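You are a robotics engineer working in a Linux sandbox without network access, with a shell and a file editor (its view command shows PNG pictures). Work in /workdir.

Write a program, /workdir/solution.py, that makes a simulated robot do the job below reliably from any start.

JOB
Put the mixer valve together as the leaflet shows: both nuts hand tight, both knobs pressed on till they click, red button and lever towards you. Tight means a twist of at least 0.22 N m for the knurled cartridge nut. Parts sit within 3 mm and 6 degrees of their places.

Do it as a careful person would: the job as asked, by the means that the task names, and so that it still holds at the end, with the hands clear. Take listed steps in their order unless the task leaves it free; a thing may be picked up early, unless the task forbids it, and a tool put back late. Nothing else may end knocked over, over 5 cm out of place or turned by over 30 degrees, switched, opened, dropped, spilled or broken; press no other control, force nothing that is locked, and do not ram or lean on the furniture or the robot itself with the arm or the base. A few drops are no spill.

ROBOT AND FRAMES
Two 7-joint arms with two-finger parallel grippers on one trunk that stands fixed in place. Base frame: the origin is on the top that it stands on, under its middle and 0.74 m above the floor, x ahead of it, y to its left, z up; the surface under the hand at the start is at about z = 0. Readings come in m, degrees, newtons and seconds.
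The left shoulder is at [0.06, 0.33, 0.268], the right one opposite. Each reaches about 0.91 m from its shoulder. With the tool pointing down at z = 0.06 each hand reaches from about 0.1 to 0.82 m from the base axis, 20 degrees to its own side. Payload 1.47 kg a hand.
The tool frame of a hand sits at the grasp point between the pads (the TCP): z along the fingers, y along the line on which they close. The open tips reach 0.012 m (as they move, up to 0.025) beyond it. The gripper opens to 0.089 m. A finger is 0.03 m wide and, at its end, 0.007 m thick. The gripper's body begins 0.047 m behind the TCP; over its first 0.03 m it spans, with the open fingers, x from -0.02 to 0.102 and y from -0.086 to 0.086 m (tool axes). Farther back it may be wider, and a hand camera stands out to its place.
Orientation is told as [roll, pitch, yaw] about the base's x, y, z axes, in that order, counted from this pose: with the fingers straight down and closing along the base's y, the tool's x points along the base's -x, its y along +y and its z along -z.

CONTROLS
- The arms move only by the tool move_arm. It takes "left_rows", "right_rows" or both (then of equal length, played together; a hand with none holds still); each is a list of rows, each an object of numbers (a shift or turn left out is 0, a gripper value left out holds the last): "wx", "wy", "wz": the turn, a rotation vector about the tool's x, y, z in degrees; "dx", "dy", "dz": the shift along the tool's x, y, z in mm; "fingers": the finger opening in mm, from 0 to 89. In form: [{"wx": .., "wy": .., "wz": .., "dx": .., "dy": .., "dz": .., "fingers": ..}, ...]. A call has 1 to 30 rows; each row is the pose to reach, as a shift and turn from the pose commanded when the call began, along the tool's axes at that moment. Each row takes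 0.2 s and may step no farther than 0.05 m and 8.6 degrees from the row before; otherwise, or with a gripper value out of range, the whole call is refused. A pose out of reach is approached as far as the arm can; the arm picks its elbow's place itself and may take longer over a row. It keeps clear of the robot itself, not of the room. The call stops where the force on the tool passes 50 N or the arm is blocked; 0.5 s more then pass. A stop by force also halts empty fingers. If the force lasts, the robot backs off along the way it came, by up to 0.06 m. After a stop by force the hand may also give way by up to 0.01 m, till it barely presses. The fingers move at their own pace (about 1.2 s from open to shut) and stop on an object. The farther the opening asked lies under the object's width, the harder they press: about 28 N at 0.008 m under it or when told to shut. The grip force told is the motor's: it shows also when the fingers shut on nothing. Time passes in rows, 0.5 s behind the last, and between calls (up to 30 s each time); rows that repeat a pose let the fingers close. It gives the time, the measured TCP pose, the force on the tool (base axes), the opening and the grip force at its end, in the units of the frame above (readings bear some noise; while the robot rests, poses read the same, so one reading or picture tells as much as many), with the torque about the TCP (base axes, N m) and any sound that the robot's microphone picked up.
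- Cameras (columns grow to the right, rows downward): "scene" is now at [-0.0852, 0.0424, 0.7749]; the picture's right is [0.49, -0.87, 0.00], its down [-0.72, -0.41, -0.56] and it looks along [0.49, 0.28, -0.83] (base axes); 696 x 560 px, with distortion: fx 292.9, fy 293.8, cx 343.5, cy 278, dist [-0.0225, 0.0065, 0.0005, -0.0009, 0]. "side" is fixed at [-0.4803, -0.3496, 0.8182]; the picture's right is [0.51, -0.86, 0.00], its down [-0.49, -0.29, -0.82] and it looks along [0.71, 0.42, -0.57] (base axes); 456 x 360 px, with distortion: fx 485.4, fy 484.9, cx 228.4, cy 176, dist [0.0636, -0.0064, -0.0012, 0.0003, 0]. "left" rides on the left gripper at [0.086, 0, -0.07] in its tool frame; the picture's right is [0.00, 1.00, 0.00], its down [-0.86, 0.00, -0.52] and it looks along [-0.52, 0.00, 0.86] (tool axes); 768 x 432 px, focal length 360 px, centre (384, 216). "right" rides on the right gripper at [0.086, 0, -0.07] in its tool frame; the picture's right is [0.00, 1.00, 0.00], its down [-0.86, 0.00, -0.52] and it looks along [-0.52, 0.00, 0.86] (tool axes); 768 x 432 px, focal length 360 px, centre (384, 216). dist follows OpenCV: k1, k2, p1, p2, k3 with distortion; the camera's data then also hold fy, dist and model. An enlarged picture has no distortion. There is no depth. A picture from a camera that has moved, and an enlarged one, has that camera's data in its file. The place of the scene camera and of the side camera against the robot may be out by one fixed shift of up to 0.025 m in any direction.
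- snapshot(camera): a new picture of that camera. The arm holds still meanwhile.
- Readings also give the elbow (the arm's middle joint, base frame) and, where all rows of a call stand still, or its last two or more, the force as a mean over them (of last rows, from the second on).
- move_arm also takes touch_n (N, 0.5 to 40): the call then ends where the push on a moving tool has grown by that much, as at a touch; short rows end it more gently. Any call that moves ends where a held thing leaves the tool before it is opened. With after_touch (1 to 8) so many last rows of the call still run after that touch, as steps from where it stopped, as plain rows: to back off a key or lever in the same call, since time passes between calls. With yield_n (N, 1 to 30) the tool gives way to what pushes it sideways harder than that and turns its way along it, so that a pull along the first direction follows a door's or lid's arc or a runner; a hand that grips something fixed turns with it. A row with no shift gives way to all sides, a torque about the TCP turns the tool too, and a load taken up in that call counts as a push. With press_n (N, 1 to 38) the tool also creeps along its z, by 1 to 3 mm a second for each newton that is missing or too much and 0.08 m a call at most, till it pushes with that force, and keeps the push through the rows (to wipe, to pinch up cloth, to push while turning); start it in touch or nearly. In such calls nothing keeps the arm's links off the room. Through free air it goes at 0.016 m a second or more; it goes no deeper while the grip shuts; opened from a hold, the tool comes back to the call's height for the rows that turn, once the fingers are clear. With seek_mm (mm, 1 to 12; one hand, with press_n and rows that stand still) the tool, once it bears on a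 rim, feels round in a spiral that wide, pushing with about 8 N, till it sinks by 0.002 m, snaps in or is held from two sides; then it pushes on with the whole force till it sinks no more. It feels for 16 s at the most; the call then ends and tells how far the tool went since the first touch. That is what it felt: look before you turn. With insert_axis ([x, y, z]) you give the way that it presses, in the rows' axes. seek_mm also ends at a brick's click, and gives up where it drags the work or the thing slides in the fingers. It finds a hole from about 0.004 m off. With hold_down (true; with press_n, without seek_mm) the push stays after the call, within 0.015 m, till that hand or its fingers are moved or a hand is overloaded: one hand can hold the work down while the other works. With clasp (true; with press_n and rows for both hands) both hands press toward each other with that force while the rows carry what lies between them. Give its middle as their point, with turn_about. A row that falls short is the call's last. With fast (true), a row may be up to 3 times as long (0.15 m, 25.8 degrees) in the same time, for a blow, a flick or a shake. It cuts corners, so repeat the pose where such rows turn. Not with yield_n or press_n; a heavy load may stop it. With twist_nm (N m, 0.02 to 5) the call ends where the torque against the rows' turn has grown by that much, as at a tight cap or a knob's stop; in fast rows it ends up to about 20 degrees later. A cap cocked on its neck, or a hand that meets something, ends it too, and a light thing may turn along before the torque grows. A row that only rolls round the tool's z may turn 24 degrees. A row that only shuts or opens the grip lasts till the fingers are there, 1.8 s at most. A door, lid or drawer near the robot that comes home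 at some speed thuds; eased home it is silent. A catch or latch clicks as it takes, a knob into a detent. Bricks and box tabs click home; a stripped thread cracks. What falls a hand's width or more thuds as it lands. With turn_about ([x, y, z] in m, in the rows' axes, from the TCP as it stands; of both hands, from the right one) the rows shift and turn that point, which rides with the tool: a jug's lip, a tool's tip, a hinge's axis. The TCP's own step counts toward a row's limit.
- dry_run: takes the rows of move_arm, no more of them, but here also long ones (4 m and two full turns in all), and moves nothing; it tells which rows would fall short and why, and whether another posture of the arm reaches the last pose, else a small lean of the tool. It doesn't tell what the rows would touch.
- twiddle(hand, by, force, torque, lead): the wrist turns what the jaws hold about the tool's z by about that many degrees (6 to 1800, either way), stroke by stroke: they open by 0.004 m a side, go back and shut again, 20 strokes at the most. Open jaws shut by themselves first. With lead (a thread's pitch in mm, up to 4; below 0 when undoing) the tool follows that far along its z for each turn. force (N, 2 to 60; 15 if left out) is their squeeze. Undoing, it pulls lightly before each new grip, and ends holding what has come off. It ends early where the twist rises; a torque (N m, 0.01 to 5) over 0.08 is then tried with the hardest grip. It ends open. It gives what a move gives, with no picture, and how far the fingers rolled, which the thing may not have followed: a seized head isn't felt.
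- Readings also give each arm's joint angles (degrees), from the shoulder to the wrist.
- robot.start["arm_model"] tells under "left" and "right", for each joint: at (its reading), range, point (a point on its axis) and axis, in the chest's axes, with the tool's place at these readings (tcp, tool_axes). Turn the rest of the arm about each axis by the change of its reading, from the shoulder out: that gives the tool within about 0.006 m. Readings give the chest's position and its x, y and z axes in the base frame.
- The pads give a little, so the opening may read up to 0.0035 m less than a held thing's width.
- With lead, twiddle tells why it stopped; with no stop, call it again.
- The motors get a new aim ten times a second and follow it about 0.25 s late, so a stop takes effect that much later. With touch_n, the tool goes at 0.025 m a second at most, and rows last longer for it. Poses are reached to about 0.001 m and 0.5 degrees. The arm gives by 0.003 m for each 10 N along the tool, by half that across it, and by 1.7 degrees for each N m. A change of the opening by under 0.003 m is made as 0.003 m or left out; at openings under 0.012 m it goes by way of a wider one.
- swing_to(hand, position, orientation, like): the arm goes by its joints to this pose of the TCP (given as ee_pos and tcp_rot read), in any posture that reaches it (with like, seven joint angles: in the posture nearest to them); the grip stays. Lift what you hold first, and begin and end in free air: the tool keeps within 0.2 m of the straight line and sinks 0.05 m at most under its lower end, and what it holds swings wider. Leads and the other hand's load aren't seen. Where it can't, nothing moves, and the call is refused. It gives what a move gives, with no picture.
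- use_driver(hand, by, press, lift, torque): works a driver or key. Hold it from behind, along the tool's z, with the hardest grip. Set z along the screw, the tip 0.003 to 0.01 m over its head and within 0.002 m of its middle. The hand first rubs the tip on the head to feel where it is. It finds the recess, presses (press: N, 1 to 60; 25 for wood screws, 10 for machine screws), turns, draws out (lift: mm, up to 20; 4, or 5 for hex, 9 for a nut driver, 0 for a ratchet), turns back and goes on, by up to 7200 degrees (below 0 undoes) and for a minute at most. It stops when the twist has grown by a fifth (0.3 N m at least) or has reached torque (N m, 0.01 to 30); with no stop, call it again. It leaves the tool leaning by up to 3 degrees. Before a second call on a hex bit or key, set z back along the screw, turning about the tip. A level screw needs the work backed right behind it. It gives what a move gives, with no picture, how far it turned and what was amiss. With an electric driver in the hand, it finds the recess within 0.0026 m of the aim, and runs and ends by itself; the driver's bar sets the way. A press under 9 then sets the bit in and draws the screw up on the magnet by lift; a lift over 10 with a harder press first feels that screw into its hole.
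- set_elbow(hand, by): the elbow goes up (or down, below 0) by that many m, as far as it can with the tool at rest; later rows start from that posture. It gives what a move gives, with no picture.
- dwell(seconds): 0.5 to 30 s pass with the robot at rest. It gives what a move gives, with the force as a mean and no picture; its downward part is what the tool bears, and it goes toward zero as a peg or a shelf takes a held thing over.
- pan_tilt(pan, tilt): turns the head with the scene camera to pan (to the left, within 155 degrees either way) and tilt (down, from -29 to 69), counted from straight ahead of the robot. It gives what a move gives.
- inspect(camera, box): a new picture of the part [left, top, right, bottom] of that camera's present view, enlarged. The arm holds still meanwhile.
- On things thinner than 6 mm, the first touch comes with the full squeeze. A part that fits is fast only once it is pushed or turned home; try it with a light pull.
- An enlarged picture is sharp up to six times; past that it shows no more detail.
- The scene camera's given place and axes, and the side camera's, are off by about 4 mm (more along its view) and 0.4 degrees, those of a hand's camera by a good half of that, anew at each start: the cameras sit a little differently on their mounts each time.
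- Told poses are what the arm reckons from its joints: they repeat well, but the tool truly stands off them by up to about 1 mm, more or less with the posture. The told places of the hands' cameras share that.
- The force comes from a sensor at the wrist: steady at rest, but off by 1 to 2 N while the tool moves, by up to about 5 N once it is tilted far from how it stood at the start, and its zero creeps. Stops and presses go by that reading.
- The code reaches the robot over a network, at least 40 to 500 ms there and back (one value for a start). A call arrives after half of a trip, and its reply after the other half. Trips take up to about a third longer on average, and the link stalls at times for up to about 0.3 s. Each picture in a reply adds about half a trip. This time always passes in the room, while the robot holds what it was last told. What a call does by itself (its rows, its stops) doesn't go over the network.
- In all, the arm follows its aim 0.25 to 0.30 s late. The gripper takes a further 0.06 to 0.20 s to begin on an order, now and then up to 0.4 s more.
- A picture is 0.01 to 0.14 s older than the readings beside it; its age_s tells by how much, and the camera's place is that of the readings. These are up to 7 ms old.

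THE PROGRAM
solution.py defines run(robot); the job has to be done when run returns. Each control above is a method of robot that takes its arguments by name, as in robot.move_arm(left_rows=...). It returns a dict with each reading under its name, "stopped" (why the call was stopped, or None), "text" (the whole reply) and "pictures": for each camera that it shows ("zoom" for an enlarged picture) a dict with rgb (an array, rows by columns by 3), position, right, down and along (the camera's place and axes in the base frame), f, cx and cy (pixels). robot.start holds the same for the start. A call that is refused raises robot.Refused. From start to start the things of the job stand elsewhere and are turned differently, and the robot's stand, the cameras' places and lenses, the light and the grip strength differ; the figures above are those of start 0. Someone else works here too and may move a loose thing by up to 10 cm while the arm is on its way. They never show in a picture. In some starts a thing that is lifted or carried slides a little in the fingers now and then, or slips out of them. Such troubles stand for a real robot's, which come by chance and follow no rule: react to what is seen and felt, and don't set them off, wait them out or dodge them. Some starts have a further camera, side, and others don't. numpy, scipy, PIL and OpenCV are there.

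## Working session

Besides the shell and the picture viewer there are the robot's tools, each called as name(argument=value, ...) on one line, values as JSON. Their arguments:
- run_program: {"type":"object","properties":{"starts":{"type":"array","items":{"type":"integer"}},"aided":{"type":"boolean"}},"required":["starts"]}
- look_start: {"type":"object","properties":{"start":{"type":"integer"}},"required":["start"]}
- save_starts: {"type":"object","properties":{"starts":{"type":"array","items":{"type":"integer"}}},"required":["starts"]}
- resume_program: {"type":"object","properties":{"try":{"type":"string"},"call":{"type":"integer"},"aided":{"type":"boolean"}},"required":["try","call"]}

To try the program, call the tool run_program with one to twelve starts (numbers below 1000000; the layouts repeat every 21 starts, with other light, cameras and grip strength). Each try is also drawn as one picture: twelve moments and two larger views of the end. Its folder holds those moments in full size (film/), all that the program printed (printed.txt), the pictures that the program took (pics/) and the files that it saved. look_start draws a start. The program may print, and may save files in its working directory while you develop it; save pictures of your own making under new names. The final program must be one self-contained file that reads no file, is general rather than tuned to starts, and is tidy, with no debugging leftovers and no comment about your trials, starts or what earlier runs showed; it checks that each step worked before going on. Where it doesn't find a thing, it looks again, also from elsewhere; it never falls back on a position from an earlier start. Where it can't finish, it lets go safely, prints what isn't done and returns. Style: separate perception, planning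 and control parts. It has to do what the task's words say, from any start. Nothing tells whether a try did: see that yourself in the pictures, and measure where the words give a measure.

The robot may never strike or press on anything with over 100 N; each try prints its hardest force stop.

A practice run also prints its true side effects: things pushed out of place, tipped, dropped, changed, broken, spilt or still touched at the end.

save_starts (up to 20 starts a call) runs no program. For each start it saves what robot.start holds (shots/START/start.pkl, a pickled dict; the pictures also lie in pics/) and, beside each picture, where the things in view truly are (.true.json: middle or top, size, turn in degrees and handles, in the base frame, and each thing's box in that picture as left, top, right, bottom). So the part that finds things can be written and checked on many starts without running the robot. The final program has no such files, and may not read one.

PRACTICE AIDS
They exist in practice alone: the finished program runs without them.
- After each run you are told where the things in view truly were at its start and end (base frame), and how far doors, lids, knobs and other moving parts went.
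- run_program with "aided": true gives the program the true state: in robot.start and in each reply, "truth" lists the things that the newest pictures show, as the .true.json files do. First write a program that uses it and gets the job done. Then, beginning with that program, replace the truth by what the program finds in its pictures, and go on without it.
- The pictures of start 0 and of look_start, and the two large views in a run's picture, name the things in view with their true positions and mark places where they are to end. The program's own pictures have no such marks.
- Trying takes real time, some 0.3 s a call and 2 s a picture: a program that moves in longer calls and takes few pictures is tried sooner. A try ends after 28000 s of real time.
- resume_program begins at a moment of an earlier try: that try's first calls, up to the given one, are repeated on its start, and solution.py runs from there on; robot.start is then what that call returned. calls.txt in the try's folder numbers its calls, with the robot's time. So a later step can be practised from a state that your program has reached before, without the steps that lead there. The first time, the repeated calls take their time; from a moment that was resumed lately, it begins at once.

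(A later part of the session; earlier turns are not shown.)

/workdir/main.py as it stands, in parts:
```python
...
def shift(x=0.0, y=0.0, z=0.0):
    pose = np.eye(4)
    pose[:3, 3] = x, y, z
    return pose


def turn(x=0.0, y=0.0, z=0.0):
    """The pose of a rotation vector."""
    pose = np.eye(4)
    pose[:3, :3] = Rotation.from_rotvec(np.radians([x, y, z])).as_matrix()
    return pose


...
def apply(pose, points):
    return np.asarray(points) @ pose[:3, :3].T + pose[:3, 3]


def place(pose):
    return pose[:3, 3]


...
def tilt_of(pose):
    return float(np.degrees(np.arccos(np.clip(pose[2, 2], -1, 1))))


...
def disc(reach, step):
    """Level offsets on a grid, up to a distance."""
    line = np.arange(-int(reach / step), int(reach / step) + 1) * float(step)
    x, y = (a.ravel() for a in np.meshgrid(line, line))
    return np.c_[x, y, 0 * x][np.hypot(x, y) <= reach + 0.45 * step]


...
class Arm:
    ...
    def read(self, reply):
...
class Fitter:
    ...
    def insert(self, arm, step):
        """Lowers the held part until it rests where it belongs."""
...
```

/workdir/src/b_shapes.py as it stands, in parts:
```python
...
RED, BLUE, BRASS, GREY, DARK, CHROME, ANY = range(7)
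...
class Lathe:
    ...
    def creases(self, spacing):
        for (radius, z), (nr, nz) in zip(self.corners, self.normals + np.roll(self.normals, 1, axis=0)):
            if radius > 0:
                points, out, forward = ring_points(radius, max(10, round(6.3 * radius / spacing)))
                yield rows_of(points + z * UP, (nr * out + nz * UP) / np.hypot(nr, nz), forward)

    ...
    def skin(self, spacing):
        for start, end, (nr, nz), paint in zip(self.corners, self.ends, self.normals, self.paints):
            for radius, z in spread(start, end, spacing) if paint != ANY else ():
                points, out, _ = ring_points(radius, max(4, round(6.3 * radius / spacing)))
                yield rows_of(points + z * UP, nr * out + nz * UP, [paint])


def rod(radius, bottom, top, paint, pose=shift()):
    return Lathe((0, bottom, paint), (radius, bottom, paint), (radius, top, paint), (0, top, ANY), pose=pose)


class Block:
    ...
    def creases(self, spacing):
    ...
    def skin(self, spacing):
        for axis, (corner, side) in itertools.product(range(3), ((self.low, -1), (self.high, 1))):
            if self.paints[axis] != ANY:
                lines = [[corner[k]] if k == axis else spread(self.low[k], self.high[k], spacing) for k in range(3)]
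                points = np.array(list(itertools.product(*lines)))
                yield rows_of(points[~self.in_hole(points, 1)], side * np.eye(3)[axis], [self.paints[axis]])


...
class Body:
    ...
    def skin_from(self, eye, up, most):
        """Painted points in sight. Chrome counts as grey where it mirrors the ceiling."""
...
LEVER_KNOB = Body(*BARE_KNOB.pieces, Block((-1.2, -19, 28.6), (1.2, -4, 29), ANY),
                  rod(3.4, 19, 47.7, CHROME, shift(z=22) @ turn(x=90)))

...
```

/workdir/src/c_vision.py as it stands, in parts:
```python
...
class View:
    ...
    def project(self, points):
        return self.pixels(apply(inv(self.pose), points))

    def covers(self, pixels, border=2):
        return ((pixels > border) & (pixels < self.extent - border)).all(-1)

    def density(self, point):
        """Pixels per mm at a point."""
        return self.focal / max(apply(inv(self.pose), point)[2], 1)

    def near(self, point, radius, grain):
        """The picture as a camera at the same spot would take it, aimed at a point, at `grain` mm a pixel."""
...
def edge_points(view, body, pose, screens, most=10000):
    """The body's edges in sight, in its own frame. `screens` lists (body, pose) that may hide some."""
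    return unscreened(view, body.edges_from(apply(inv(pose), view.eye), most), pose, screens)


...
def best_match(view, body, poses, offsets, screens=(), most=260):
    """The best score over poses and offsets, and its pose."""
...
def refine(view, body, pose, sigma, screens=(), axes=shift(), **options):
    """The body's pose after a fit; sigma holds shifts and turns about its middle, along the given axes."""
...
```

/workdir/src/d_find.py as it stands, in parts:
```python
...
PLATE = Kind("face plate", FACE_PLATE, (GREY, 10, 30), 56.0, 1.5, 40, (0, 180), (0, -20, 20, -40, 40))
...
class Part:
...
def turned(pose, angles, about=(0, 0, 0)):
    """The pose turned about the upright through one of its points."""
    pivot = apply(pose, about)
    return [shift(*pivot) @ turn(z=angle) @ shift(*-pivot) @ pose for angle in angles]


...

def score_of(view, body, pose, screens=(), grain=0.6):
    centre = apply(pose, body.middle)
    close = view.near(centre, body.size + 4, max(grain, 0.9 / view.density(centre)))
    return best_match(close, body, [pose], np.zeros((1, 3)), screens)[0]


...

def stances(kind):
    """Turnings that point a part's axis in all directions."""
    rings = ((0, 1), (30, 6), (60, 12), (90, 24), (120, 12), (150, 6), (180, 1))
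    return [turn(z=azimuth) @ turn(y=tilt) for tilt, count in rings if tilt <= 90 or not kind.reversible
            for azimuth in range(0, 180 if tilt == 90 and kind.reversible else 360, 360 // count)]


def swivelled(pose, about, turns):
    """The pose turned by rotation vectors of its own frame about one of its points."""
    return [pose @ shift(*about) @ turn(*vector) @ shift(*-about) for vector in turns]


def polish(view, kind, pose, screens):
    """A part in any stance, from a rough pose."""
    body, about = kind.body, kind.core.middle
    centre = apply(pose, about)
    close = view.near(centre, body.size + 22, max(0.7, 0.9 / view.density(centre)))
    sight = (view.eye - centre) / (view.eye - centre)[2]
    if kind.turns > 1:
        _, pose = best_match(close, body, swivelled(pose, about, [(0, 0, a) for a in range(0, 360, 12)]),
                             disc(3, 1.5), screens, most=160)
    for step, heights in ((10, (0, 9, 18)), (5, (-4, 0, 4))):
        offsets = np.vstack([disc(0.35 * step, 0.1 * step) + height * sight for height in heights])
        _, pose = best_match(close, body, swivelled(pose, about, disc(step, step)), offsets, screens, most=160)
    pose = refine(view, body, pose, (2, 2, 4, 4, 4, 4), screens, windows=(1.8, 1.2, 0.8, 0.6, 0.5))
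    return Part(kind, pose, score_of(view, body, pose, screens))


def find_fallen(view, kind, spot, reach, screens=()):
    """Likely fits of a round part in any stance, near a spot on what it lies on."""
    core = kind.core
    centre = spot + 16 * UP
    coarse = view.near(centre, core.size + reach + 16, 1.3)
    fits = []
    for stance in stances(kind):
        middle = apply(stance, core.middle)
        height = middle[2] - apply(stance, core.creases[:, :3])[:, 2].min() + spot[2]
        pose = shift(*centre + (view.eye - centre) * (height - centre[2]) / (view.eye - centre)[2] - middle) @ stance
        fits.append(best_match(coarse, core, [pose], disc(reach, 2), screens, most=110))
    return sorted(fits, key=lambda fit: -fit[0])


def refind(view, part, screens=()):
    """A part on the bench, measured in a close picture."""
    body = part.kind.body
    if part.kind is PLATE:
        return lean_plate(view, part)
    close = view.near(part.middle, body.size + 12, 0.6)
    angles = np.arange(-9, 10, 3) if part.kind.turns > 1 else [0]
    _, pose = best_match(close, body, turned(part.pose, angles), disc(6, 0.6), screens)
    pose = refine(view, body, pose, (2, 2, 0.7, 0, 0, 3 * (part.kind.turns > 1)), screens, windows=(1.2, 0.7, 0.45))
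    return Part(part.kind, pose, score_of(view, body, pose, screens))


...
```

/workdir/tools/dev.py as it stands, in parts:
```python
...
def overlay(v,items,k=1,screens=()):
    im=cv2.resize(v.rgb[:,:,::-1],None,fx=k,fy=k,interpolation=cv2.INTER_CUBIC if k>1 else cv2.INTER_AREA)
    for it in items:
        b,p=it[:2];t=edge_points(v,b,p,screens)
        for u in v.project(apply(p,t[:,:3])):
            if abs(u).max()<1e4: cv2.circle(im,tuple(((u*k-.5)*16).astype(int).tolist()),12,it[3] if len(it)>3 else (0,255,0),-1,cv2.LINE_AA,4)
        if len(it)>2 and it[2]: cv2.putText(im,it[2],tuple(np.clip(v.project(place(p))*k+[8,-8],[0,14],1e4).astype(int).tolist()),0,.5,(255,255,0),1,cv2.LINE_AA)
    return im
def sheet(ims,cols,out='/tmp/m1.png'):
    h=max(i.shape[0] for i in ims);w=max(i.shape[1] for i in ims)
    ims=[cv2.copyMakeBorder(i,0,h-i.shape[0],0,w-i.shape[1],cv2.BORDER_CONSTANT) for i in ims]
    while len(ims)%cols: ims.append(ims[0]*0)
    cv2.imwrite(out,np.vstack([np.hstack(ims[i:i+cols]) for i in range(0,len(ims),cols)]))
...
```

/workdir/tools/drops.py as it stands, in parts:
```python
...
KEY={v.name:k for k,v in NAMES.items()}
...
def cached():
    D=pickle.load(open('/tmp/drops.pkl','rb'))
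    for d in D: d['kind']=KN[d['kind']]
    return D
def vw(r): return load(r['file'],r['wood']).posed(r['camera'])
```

View /tmp/m2.png

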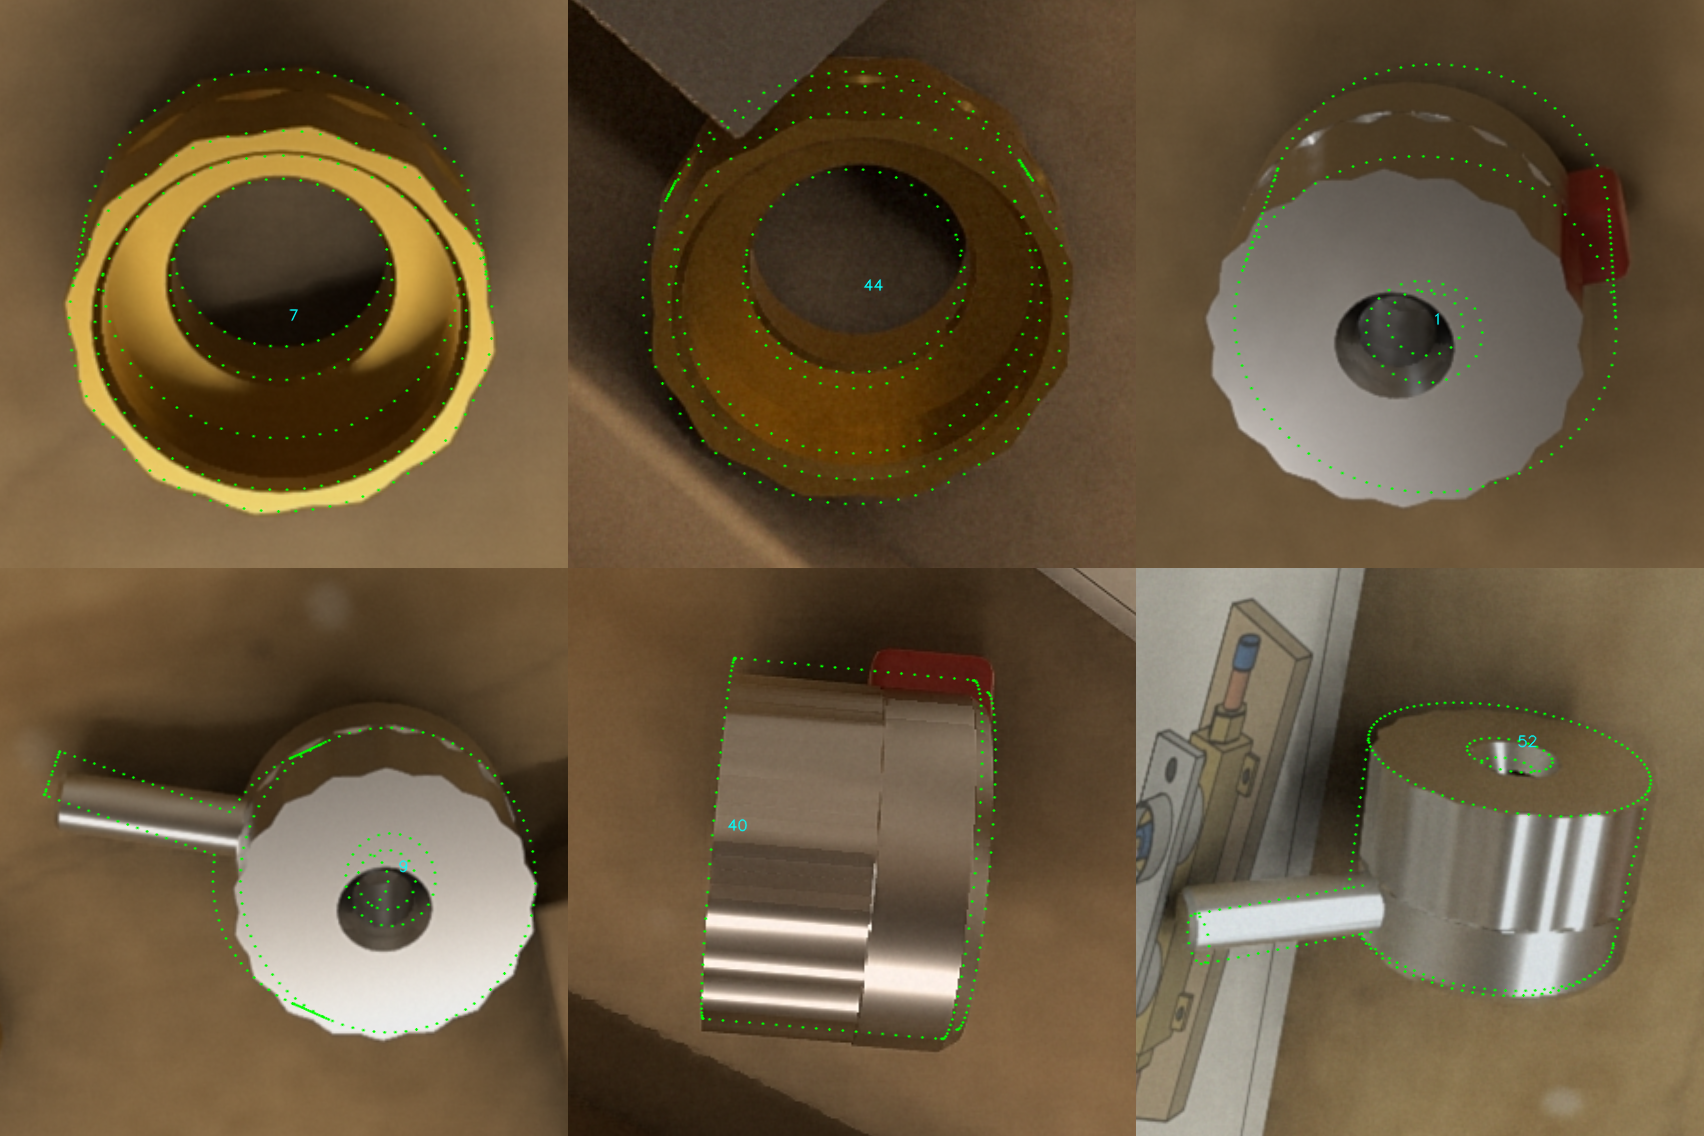

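```bash
cd /workdir; python3 - <<'E'
p='/workdir/src/d_find.py';s=open(p).read()
a=s.index('def stances');b=s.index('def refind(view')
s=s[:a]+'''def stances(kind):
    """Turnings that point a part's axis in all directions."""
    rings = ((0, 1), (30, 6), (60, 12), (90, 24), (120, 12), (150, 6), (180, 1))
    return [turn(z=azimuth) @ turn(y=tilt) for tilt, count in rings if tilt <= 90 or not kind.reversible
            for azimuth in range(0, 180 if tilt == 90 and kind.reversible else 360, 360 // count)]


def swivelled(pose, about, turns):
    """The pose turned by rotation vectors of its own frame about one of its points."""
    return [pose @ shift(*about) @ turn(*vector) @ shift(*-about) for vector in turns]


def resting(view, body, pose, level):
    """The pose slid along the line of sight until the body rests on a level."""
    sight = view.eye - apply(pose, body.middle)
    return shift(*sight * (level - apply(pose, body.creases[:, :3])[:, 2].min()) / sight[2]) @ pose


def evidence(view, body, pose, score, screens):
    """A score, weighted by how much of the picture the pose explains and by the colours that it hides."""
    pixels = view.project(apply(pose, edge_points(view, body, pose, screens)[:, :3]))
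    cells = np.unique(np.floor(pixels / view.density(place(pose)) / 2.5) @ [1, 1j])
    shown = body.skin_from(apply(inv(pose), view.eye), pose[2, :3], 60)[:, 6]
    hidden = [paint for paint in (RED, BLUE, BRASS) if paint in body.skin[:, 6] and (shown == paint).sum() < 3]
    return score * len(cells) ** 0.25 * 0.88 ** len(hidden)


def settle(view, kind, pose, level, steady, screens):
    """A round part from a rough pose: either steady on a level, or leaning or lying on something above it."""
    core, about = kind.core, kind.core.middle
    centre = apply(pose, about)
    close = view.near(centre, kind.body.size + 22, max(0.7, 0.9 / view.density(centre)))
    sight = (view.eye - centre) / (view.eye - centre)[2]
    if steady:
        _, pose = best_match(close, core, turned(pose, np.arange(-9, 10, 3), about), disc(3, 0.75), screens)
    else:
        for step, heights in ((12, (0, 9, 18)), (7, (-4, 0, 4)), (4, (0,))):
            offsets = np.vstack([disc(0.35 * step, 0.12 * step) + height * sight for height in heights])
            _, pose = best_match(close, core, swivelled(pose, about, disc(step, step)), offsets, screens, most=160)
    if kind.turns > 1:
        rolls = swivelled(pose, about, [(0, 0, angle) for angle in range(0, 360, 8)])
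        pose = max(rolls, key=lambda p: evidence(close, kind.body, p, score_at(close, kind.body, p, screens), screens))
    sigma = (2, 2, 0.3, 0.5, 0.5, 4) if steady else (2, 2, 4, 4, 4, 4)
    pose = refine(view, kind.body, pose, sigma, screens, windows=(1.8, 1.2, 0.8, 0.6, 0.5))
    if Part(kind, pose).bottom < -2 and not steady:
        pose = resting(view, kind.body, pose, 0)
    return Part(kind, pose, score_of(view, kind.body, pose, screens))


def find_fallen(view, kind, spot, reach, screens=()):
    """The best fit of a round part in any stance, near a spot on what it lies on."""
    core, centre = kind.core, spot + 16 * UP
    coarse = view.near(centre, core.size + reach + 16, 1.3)
    rough = []
    for stance in stances(kind):
        pose = resting(view, core, shift(*centre - apply(stance, core.middle)) @ stance, spot[2])
        score, pose = best_match(coarse, core, [pose], disc(reach, 1.8), screens, most=130)
        rough.append((evidence(coarse, core, pose, score, screens), pose))
    poses = [pose for _, pose in sorted(rough, key=lambda fit: -fit[0])]
    steadies = [pose for pose in poses if round(tilt_of(pose)) % 90 == 0]
    fits = [(1.0, settle(view, kind, pose, spot[2], True, screens)) for pose in steadies[:4]]
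    fits += [(0.93, settle(view, kind, pose, spot[2], False, screens)) for pose in poses[:4]]
    return max(fits, key=lambda fit: fit[0] * evidence(view, *fit[1].shape, fit[1].score, screens))[1]


'''+s[b:]
s=s.replace('''def score_of(view, body, pose, screens=(), grain=0.6):
    centre = apply(pose, body.middle)
    close = view.near(centre, body.size + 4, max(grain, 0.9 / view.density(centre)))
    return best_match(close, body, [pose], np.zeros((1, 3)), screens)[0]''','''def score_at(close, body, pose, screens=()):
    return best_match(close, body, [pose], np.zeros((1, 3)), screens)[0]


def score_of(view, body, pose, screens=(), grain=0.6):
    centre = apply(pose, body.middle)
    return score_at(view.near(centre, body.size + 4, max(grain, 0.9 / view.density(centre))), body, pose, screens)''')
open(p,'w').write(s)
p='src/b_shapes.py';s=open(p).read()
s=s.replace("rod(3.4, 19, 47.7, CHROME, shift(z=22)","rod(3.9, 19, 47.7, CHROME, shift(z=22.3)")
open(p,'w').write(s)
E
cat > /tmp/f1.py <<'E'
import sys;sys.path.insert(0,'/workdir/tools')
from drops import *
tag=sys.argv[1];ims=[];S={}
for i,d in enumerate(cached()):
    k=d['kind']
    if k is PLATE or (len(sys.argv)>2 and KEY[k.name] not in sys.argv[2:]): continue
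    v=vw(d[tag]);t=time.time();c=d['c'];spot=c+(v.eye-c)*(16-c[2])/(v.eye-c)[2];spot[2]=0
    if not v.covers(v.project(c),15): continue
    b=find_fallen(v,k,spot+[5,-4,0],18 if tag!='zoom' else 10)
    tt=d['t']['tilt'];tl=tilt_of(b.pose)
    if k.reversible: tt=min(tt,180-tt);tl=min(tl,180-tl)
    bad=norm(b.middle-c)>4 or abs(tt-tl)>6
    S.setdefault(KEY[k.name],[]).append('%.2f/%.1f'%(b.score,norm(b.middle-c)))
    if bad: print(i,KEY[k.name],'t',tt,'z',c[2],'| %.2f'%(b.score),(b.middle-c).round(1),'t%.0f'%tl,'bottom %.1f'%b.bottom,'%.1fs'%(time.time()-t))
    if bad: ims.append(overlay(v.near(c,50,50/140),[(k.body,b.pose,str(i))]))
for k,v in S.items(): print(k,*v)
if ims: sheet(ims,6)
E
python3 /tmp/f1.py zoom;python3 /tmp/f1.py near; python3 /tmp/f1.py far
```

```text
9 lever t 180 z 15.0 | 0.81 [ 2.2 -2.1  5.2] t174 bottom 2.5 2.1s
14 lever t 60 z 25.0 | 0.52 [-9.7 -4.9  6. ] t66 bottom 0.0 2.2s
30 lever t 165 z 23.0 | 0.73 [17.1 -0.8 -2.2] t13 bottom 2.0 2.1s
31 ring t 14 z 8.0 | 0.91 [-1.2 -0.7 -3.4] t0 bottom 0.0 0.4s
36 lever t 90 z 16.0 | 0.51 [ 9.1 -0.5  4.7] t90 bottom 0.0 1.9s
50 nut t 146 z 16.0 | 0.93 [3.  2.7 6.5] t154 bottom 7.9 0.5s
52 lever t 90 z 26.0 | 0.59 [-4.8 -6.3  4.1] t90 bottom -0.0 1.9s
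nut 0.91/0.8 0.87/0.4 0.96/0.4 0.89/0.8 0.87/0.7 0.84/0.8 0.97/0.4 0.86/1.2 0.93/7.7 0.94/0.5 0.86/0.6
temperature 0.85/1.4 0.82/0.7 0.65/0.3 0.84/0.6 0.75/1.9 0.85/0.2 0.84/2.8
sleeve 0.95/1.6 0.84/0.6 0.93/1.4 0.82/1.5 0.87/0.2 0.89/0.7 0.94/0.6 0.80/0.2 0.86/1.0 0.90/0.6
blue 0.83/0.8 0.82/1.2 0.81/1.0 0.85/0.7 0.77/0.9 0.70/2.3 0.86/0.7 0.79/0.7 0.80/0.4 0.88/0.7
ring 0.86/0.4 0.98/0.8 0.89/0.6 0.91/3.7 0.94/1.0 0.95/0.7 0.96/0.5 0.99/1.0 0.97/0.8
white 0.80/1.0 0.82/0.6 0.86/0.7 0.81/0.7 0.75/1.7 0.80/0.8 0.86/0.9 0.80/0.9 0.77/1.2
lever 0.81/6.0 0.52/12.5 0.82/1.1 0.73/17.3 0.51/10.3 0.59/8.9
14 lever t 60 z 25.0 | 0.54 [ 12.1 -10.  -12.3] t90 bottom -10.5 2.0s
31 ring t 14 z 8.0 | 0.92 [-0.9 -0.9 -3.5] t0 bottom -0.0 0.3s
51 sleeve t 85 z 23.0 | 0.76 [-1.6  3.4 -1.8] t89 bottom -0.3 0.5s
nut 0.92/0.8 0.83/0.3 0.95/0.7 0.87/1.0 0.84/1.7 0.79/0.9 0.88/0.3 0.88/1.1 0.92/1.0 0.90/0.3 0.86/0.5
temperature 0.78/1.6 0.82/0.9 0.61/0.4 0.84/0.5 0.77/0.7 0.81/0.1 0.77/2.2
sleeve 0.93/1.1 0.85/0.8 0.91/1.3 0.80/1.4 0.84/0.4 0.82/0.7 0.91/0.6 0.71/0.5 0.76/4.2 0.87/0.6
blue 0.81/0.6 0.75/1.2 0.55/1.1 0.82/0.4 0.71/1.1 0.67/0.9 0.83/1.1 0.76/0.7 0.69/0.8 0.85/0.7
ring 0.85/0.6 0.98/0.9 0.85/0.8 0.92/3.7 0.95/1.0 0.94/0.9 0.96/0.8 0.97/1.0 0.97/1.0
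white 0.83/1.2 0.79/0.3 0.81/0.6 0.79/2.0 0.76/1.4 0.77/1.0 0.80/0.6 0.76/0.9 0.75/1.2
lever 0.85/1.4 0.54/20.0 0.78/0.7 0.76/2.1 0.73/1.7 0.77/0.4
1 temperature t 178 z 15.0 | 0.75 [ 3.5 -5.7 -1.4] t180 bottom -1.6 1.8s
14 lever t 60 z 25.0 | 0.62 [ -9.1 -23.    7.4] t90 bottom 0.0 2.2s
17 temperature t 90 z 19.0 | 0.69 [ 5.3 -2.7  3.1] t77 bottom 0.0 1.7s
24 sleeve t 0 z 23.0 | 0.87 [-2.2 -4.8 -0.3] t0 bottom 0.1 0.5s
25 blue t 90 z 12.0 | 0.57 [-4.7  4.6 16.3] t67 bottom 6.0 0.8s
26 white t 90 z 21.0 | 0.72 [ 0.1 -1.4 -9. ] t90 bottom 0.0 0.8s
31 ring t 14 z 8.0 | 0.97 [-1.   0.8 -3.5] t0 bottom -0.0 0.4s
36 lever t 90 z 16.0 | 0.64 [-18.2   3.2  -7.1] t90 bottom -22.6 2.0s
40 temperature t 90 z 19.0 | 0.58 [24.  -2.7 -0.6] t90 bottom -4.8 1.8s
50 nut t 146 z 16.0 | 0.93 [ 0.  -0.2 -8. ] t0 bottom -0.1 0.5s
57 temperature t 178 z 15.0 | 0.74 [ 6.5  1.8 -1.3] t180 bottom -1.6 1.8s
65 ring t 4 z 24.0 | 0.92 [ -4.2   4.1 -19.5] t0 bottom 0.0 0.3s
nut 0.90/1.3 0.86/0.8 0.94/0.8 0.87/2.1 0.83/0.7 0.91/0.5 0.90/0.4 0.88/1.4 0.93/8.0 0.96/0.6
temperature 0.75/6.8 0.82/1.4 0.69/6.7 0.80/0.5 0.58/24.2 0.79/0.9 0.74/6.9
blue 0.72/0.6 0.66/1.1 0.62/1.3 0.67/0.6 0.57/17.6 0.56/2.6 0.86/1.0 0.63/0.8 0.73/0.6 0.64/0.6
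ring 0.97/0.6 0.95/0.7 0.88/0.7 0.97/3.8 0.95/1.6 0.99/1.0 0.95/1.0 0.98/0.8 0.92/20.4
white 0.78/3.1 0.82/0.3 0.61/0.8 0.72/9.1 0.79/0.5 0.68/1.2 0.71/0.7 0.68/1.3 0.56/1.2
lever 0.63/0.8 0.62/25.8 0.83/1.6 0.89/1.3 0.64/19.8
sleeve 0.89/0.8 0.83/0.7 0.87/5.3 0.72/0.5 0.90/0.7 0.92/0.8 0.88/0.9 0.84/2.9 0.88/0.9
```

```bash
cd /workdir; wc -l src/*.py; cat src/a_geometry.py src/b_shapes.py
```

```text
  106 src/a_geometry.py
  255 src/b_shapes.py
  232 src/c_vision.py
  373 src/d_find.py
  124 src/e_kin.py
  189 src/f_world.py
  159 src/g_plan.py
  122 src/h_arm.py
  378 src/i_job.py
 1938 total
"""Assembles the mixer valve in the leaflet's order, with two arms and their cameras.

Lengths are in mm, angles in degrees, poses are 4 x 4 matrices in the base frame.
The valve's own frame has its origin on the bench under its middle, x from the red to the
blue pipe end and y to the back. A part's frame has its origin in the middle of its foot.
"""
import itertools
from dataclasses import dataclass, field
from functools import cached_property

import cv2
import numpy as np
from scipy.optimize import least_squares
from scipy.sparse.csgraph import dijkstra
from scipy.spatial.distance import cdist
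from scipy.spatial.transform import Rotation

cv2.setNumThreads(1)

# =============================================================================
# Geometry
# =============================================================================

UP = np.array([0.0, 0.0, 1.0])
inv = np.linalg.inv
norm = np.linalg.norm


def shift(x=0.0, y=0.0, z=0.0):
    pose = np.eye(4)
    pose[:3, 3] = x, y, z
    return pose


def turn(x=0.0, y=0.0, z=0.0):
    """The pose of a rotation vector."""
    pose = np.eye(4)
    pose[:3, :3] = Rotation.from_rotvec(np.radians([x, y, z])).as_matrix()
    return pose


def nudge(six):
    """The pose of a shift followed by a rotation vector."""
    return shift(*six[:3]) @ turn(*six[3:])


def as_six(pose):
    return np.r_[pose[:3, 3], np.degrees(Rotation.from_matrix(pose[:3, :3]).as_rotvec())]


def frame(x, y, z, origin):
    """A pose from three nearly square axes."""
    u, _, vt = np.linalg.svd(np.column_stack([x, y, z]))
    pose = shift(*origin)
    pose[:3, :3] = u @ vt
    return pose


def apply(pose, points):
    return np.asarray(points) @ pose[:3, :3].T + pose[:3, 3]


def place(pose):
    return pose[:3, 3]


def heading(vector):
    return float(np.degrees(np.arctan2(vector[1], vector[0])))


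def yaw_of(pose):
    return heading(pose[:3, 0])


def tilt_of(pose):
    return float(np.degrees(np.arccos(np.clip(pose[2, 2], -1, 1))))


def wrap(angle):
    return (angle + 180) % 360 - 180


def apart(a, b):
    """The level distance between two poses."""
    return float(norm(place(a)[:2] - place(b)[:2]))


def disc(reach, step):
    """Level offsets on a grid, up to a distance."""
    line = np.arange(-int(reach / step), int(reach / step) + 1) * float(step)
    x, y = (a.ravel() for a in np.meshgrid(line, line))
    return np.c_[x, y, 0 * x][np.hypot(x, y) <= reach + 0.45 * step]


DOWN = turn(y=180)


def upright_tool(position, yaw):
    """The tool pose with the fingers straight down."""
    return shift(*position) @ turn(z=yaw) @ DOWN


def finger_reach(opening):
    """How far the finger tips stand beyond the TCP; they swing on 55 mm links."""
    return float(np.sqrt(55.0 ** 2 - (opening / 2 - 9) ** 2) - 30)

# =============================================================================
# Shapes of the valve and its parts
# =============================================================================

RED, BLUE, BRASS, GREY, DARK, CHROME, ANY = range(7)
LIFT_OFF = 0.15  # sight lines start this far outside a surface


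def ring_points(radius, count):
    """Points on a level circle, with the outward and the forward direction at each."""
    angle = (np.arange(count) + 0.5) * 2 * np.pi / count
    out = np.c_[np.cos(angle), np.sin(angle), np.zeros(count)]
    return radius * out, out, np.cross(UP, out)


def spread(start, end, spacing):
    """Points along a line, clear of its ends."""
    count = max(1, round(norm(np.subtract(end, start)) / spacing))
    return np.linspace(start, end, 2 * count + 1)[1::2]


def rows_of(*columns):
    """A table with one row for each point of the first column."""
    return np.column_stack([np.broadcast_to(c, (len(columns[0]), np.shape(c)[-1])) for c in columns])


def box_distance(points, low, high):
    gap = np.maximum(low - points, points - high)
    return np.minimum(gap.max(-1), 0) + norm(np.maximum(gap, 0), axis=-1)


class Lathe:
    """A body of revolution. Its profile lists (radius, height, paint of the face that follows),
    outward along the foot, up the outside and inward along the top."""

    def __init__(self, *profile, pose=shift()):
        self.pose = pose
        self.corners = np.array([corner[:2] for corner in profile], float)
        self.paints = [corner[2] for corner in profile]
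        self.ends = np.roll(self.corners, -1, axis=0)
        run = self.ends - self.corners
        self.normals = run[:, ::-1] * [1, -1] / norm(run, axis=1)[:, None]
        self.radius, top = self.corners.max(0)
        self.low = np.array([-self.radius, -self.radius, self.corners[:, 1].min()])
        self.high = np.array([self.radius, self.radius, top])
        cells = (self.corners - [0, self.low[2]]) * 20
        self.section = np.zeros(cells.max(0).astype(int)[::-1] + 3, np.uint8)
        cv2.fillPoly(self.section, [np.round(cells + [0, 1]).astype(np.int32)], 1)

    def contains(self, p):
        row = np.clip((p[..., 2] - self.low[2]) * 20 + 1.5, 0, self.section.shape[0] - 1)
        column = np.minimum(np.hypot(p[..., 0], p[..., 1]) * 20 + 0.5, self.section.shape[1] - 1)
        return self.section[row.astype(int), column.astype(int)] > 0

    def distance(self, p):
        radial = np.hypot(p[..., 0], p[..., 1]) - self.radius
        axial = np.maximum(self.low[2] - p[..., 2], p[..., 2] - self.high[2])
        return np.minimum(np.maximum(radial, axial), 0) + np.hypot(np.maximum(radial, 0), np.maximum(axial, 0))

    def creases(self, spacing):
        for (radius, z), (nr, nz) in zip(self.corners, self.normals + np.roll(self.normals, 1, axis=0)):
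            if radius > 0:
                points, out, forward = ring_points(radius, max(10, round(6.3 * radius / spacing)))
                yield rows_of(points + z * UP, (nr * out + nz * UP) / np.hypot(nr, nz), forward)

    def outlines(self, eye, spacing):
        level = np.hypot(eye[0], eye[1])
        for (r0, z0), (r1, z1) in zip(self.corners, self.ends):
            if abs(r0 - r1) < 0.2 and z1 - z0 > 3 and level > r0:
                for side in (-1, 1):
                    angle = np.arctan2(eye[1], eye[0]) + side * np.arccos(r0 / level)
                    out = np.array([np.cos(angle), np.sin(angle), 0])
                    yield rows_of(spread(r0 * out + z0 * UP, r0 * out + z1 * UP, spacing), out, UP)

    def skin(self, spacing):
        for start, end, (nr, nz), paint in zip(self.corners, self.ends, self.normals, self.paints):
            for radius, z in spread(start, end, spacing) if paint != ANY else ():
                points, out, _ = ring_points(radius, max(4, round(6.3 * radius / spacing)))
                yield rows_of(points + z * UP, nr * out + nz * UP, [paint])


def rod(radius, bottom, top, paint, pose=shift()):
    return Lathe((0, bottom, paint), (radius, bottom, paint), (radius, top, paint), (0, top, ANY), pose=pose)


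class Block:
    """A box, perhaps with upright holes (x, y, radius)."""

    def __init__(self, low, high, paint=ANY, sides=None, holes=(), pose=shift()):
        self.low, self.high = np.array(low, float), np.array(high, float)
        self.paints = [paint if sides is None else sides] * 2 + [paint]
        self.holes, self.pose = holes, pose

    def in_hole(self, p, margin=0.0):
        found = np.zeros(p.shape[:-1], bool)
        for x, y, radius in self.holes:
            found |= np.hypot(p[..., 0] - x, p[..., 1] - y) < radius + margin
        return found

    def contains(self, p):
        return ((p > self.low) & (p < self.high)).all(-1) & ~self.in_hole(p)

    def distance(self, p):
        return box_distance(p, self.low, self.high)

    def creases(self, spacing):
        for axis, signs in itertools.product(range(3), itertools.product((-1, 1), repeat=2)):
            out, forward = np.insert(signs, axis, 0), np.eye(3)[axis]
            start, end = np.where(out > 0, self.high, self.low), np.where(out < 0, self.low, self.high)
            if norm(end - start) > 2:
                yield rows_of(spread(start, end, spacing), out / np.sqrt(2), forward)
        for (x, y, radius), (z, side) in itertools.product(self.holes, ((self.low[2], -1), (self.high[2], 1))):
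            points, out, forward = ring_points(radius, round(6.3 * radius / spacing))
            yield rows_of(points + [x, y, z], (side * UP - out) / np.sqrt(2), forward)

    def outlines(self, eye, spacing):
        return ()

    def skin(self, spacing):
        for axis, (corner, side) in itertools.product(range(3), ((self.low, -1), (self.high, 1))):
            if self.paints[axis] != ANY:
                lines = [[corner[k]] if k == axis else spread(self.low[k], self.high[k], spacing) for k in range(3)]
                points = np.array(list(itertools.product(*lines)))
                yield rows_of(points[~self.in_hole(points, 1)], side * np.eye(3)[axis], [self.paints[axis]])


def moved_rows(pose, table):
    """Rows of point, outward direction and forward direction or paint, in another frame."""
    table = table.copy()
    table[:, :3] = apply(pose, table[:, :3])
    for k in range(3, table.shape[1] - 2, 3):
        table[:, k:k + 3] = table[:, k:k + 3] @ pose[:3, :3].T
    return table


class Body:
    """A rigid thing made of lathes and blocks."""

    def __init__(self, *pieces, spacing=1.5):
        self.pieces, self.spacing = pieces, spacing
        self.backs = [inv(piece.pose) for piece in pieces]
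        corners = np.vstack([apply(p.pose, list(itertools.product(*zip(p.low, p.high)))) for p in pieces])
        self.low, self.high = corners.min(0), corners.max(0)
        self.middle = (self.low + self.high) / 2
        self.size = norm(self.high - self.low) / 2

    def contains(self, points):
        return np.any([p.contains(apply(back, points)) for p, back in zip(self.pieces, self.backs)], axis=0)

    def distance(self, points):
        return np.min([p.distance(apply(back, points)) for p, back in zip(self.pieces, self.backs)], axis=0)

    @cached_property
    def creases(self):
        table = np.vstack([moved_rows(p.pose, rows) for p in self.pieces for rows in p.creases(self.spacing)])
        return table[~self.contains(table[:, :3] + LIFT_OFF * table[:, 3:6])]

    @cached_property
    def skin(self):
        """Painted points; a later piece covers an earlier one."""
        table = np.zeros((0, 7))
        for piece, back in zip(self.pieces, self.backs):
            table = table[~piece.contains(apply(back, table[:, :3] - LIFT_OFF * table[:, 3:6]))]
            table = np.vstack([table] + [moved_rows(piece.pose, rows) for rows in piece.skin(2 * self.spacing)])
        return table

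    def blocks(self, points, eye):
        """Whether the body stands between each point and the eye."""
        way = eye - points + 1e-9
        one, other = (self.low - points) / way, (self.high - points) / way
        enter = np.maximum(np.minimum(one, other).max(1), 0.3 / norm(way, axis=1))
        leave = np.minimum(np.maximum(one, other).min(1), 1)
        hit = enter < leave
        shares = enter[hit, None] + (leave - enter)[hit, None] * np.linspace(0.05, 1, 32) ** 2
        hit[hit] = self.contains(points[hit, None] + way[hit, None] * shares[..., None]).any(1)
        return hit

    def in_sight(self, table, eye):
        return table[~self.blocks(table[:, :3] + LIFT_OFF * table[:, 3:6], eye)]

    def edges_from(self, eye, most=10000):
        outlines = [moved_rows(p.pose, rows) for p, back in zip(self.pieces, self.backs)
                    for rows in p.outlines(apply(back, eye), self.spacing)]
        table = np.vstack([self.creases] + outlines)
        return self.in_sight(table[::1 + len(table) // most], eye)

    def skin_from(self, eye, up, most):
        """Painted points in sight. Chrome counts as grey where it mirrors the ceiling."""
        way = eye - self.skin[:, :3]
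        way /= norm(way, axis=1)[:, None]
        facing = (way * self.skin[:, 3:6]).sum(1)
        table = self.skin.copy()
        table[(table[:, 6] == CHROME) & (2 * facing * (table[:, 3:6] @ up) - way @ up > 0.3), 6] = GREY
        groups = [table[(table[:, 6] == paint) & (facing > 0.2)] for paint in range(CHROME)]
        return self.in_sight(np.vstack([group[::1 + len(group) // most] for group in groups]), eye)


def cartridge_body(paint, *band):
    return Body(Lathe((0, 0, paint), (10.9, 0, ANY), (12, 3.2, ANY), (12, 4.8, paint), *band,
                      (12, 20.4, ANY), (12, 21.9, paint), (11.9, 26.4, paint), (9, 26.4, paint),
                      (9, 41, paint), (8.1, 42.6, paint), (0, 42.6, ANY)),
                Lathe((0, 42, ANY), (3.95, 42, BRASS), (3.95, 60.8, BRASS), (3, 62.5, BRASS), (0, 62.5, ANY)))


WHITE_CARTRIDGE = cartridge_body(GREY, (12, 8.0, ANY), (12, 17.0, ANY))
BLUE_CARTRIDGE = cartridge_body(BLUE)
NUT = Body(Lathe((15.5, 0, BRASS), (17.65, 0, BRASS), (17.65, 14.6, BRASS), (16.95, 16, BRASS),
                 (9.65, 16, BRASS), (9.65, 9.3, BRASS), (15.5, 9.3, BRASS)))
STOP_RING = Body(Lathe((10.25, 0, RED), (14.75, 0, RED), (14.75, 8.9, RED), (10.25, 8.9, RED),
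                       (9.3, 7.5, RED), (9.3, 1.4, RED)))
SLEEVE = Body(Lathe((19.3, 0, CHROME), (21.1, 0, CHROME), (21.1, 45, CHROME), (19.3, 45, ANY),
                    (18.45, 43.6, DARK), (18.45, 1.4, ANY)))
FACE_PLATE = Body(Block((-88, -28, 0), (88, 28, 8), GREY, ANY, holes=[(-42, 0, 21.9), (42, 0, 21.9)]),
                  rod(5.9, 7.6, 8, ANY, shift(76)), rod(5.9, 7.6, 8, RED, shift(-76, 12)),
                  rod(5.9, 7.6, 8, BLUE, shift(-76, -12)), spacing=2.0)
BARE_KNOB = Body(Lathe((6.3, 0, CHROME), (20.7, 0, CHROME), (20.7, 27.4, ANY), (19.5, 29, CHROME), (0, 29, ANY),
                       (0, 17, ANY), (4.1, 17, ANY), (4.1, 2.2, ANY)))
TEMPERATURE_KNOB = Body(*BARE_KNOB.pieces, Block((-4.4, -25.7, 17.5), (4.4, -12.3, 30.5), RED))
LEVER_KNOB = Body(*BARE_KNOB.pieces, Block((-1.2, -19, 28.6), (1.2, -4, 29), ANY),
                  rod(3.9, 19, 47.7, CHROME, shift(z=22.3) @ turn(x=90)))

BORE_X = 42.0
MOUTHS = np.array([[-BORE_X, 0, 73], [BORE_X, 0, 73]])
BOSS = ((12.25, 48, ANY), (15, 48, BRASS), (15, 73, BRASS), (13.5, 73, BRASS), (12.25, 71.7, BRASS))
POST = ((0, 48, ANY), (5, 48, BRASS), (5, 67, BRASS), (3.9, 68, BRASS), (0, 68, ANY))
VALVE_TOP = Body(*[Lathe(*BOSS, pose=shift(x)) for x in (-BORE_X, BORE_X)],
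                 *[Lathe(*POST, pose=shift(x)) for x in (-75, 0, 75)])
VALVE = Body(Block((-134, -55, 0), (134, 55, 16)), Block((-81, -22, 16), (81, 22, 48), BRASS),
             Block((-12, 22, 21), (12, 40, 45)), *VALVE_TOP.pieces,
             *[rod(4, 16, 23, ANY, shift(x, y)) for x in (-68, 68) for y in (-34, 34)],
             *[rod(radius, near, far, paint, shift(z=33) @ turn(y=90 * side))
               for side, cap in ((-1, RED), (1, BLUE))
               for radius, near, far, paint in ((11.5, 81, 95, ANY), (7.5, 95, 118, ANY), (8.3, 118, 132, cap))],
             spacing=2.0)
PLATE_REST = Body(Block((-73, -160, 0), (-55, -104, 12)), Block((75, -160, 0), (93, -104, 12)),
                  Block((-55, -142, 0), (75, -122, 12)))

SHEET = shift(y=-96) @ turn(x=60.5)
LEAFLET = Body(Block((-210, 0, -2), (210, 304, 0), GREY, ANY, pose=SHEET), spacing=8.0)
EASEL = Body(Block((-216, -6, -60), (216, 310, 6), pose=SHEET), Block((-216, -20, 0), (216, 105, 130)))
WALL = Body(Block((-1500, -20, -100), (1500, 300, 1500)))
ARM_FOOT = Body(rod(64, 0, 18, ANY), rod(49, 0, 170, ANY), Block((-115, -30, 0), (-40, 30, 80)))
STAND = Body(rod(51, 0, 46, ANY), rod(39, 46, 90, ANY), Block((-106, -28, 83), (75, 28, 108)),
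             rod(37, 83, 108, ANY, shift(-72)))
POLE = Body(rod(22, 0, 680, ANY))
POLE_POSE = shift(-12, 0, 105) @ turn(y=-10)


def fingers_body(opening):
    """The two fingers in the tool frame."""
    tip, pad = finger_reach(opening), opening / 2
    sizes = ((15.5, pad, pad + 9, tip - 16, tip + 0.5), (15.5, pad, pad + 14, tip - 42, tip - 16),
             (18, pad - 2, pad + 36, -60, tip - 38))
    return Body(*[Block((-x, inner, back), (x, outer, front), pose=turn(z=side))
                  for side in (0, 180) for x, inner, outer, back, front in sizes])
```

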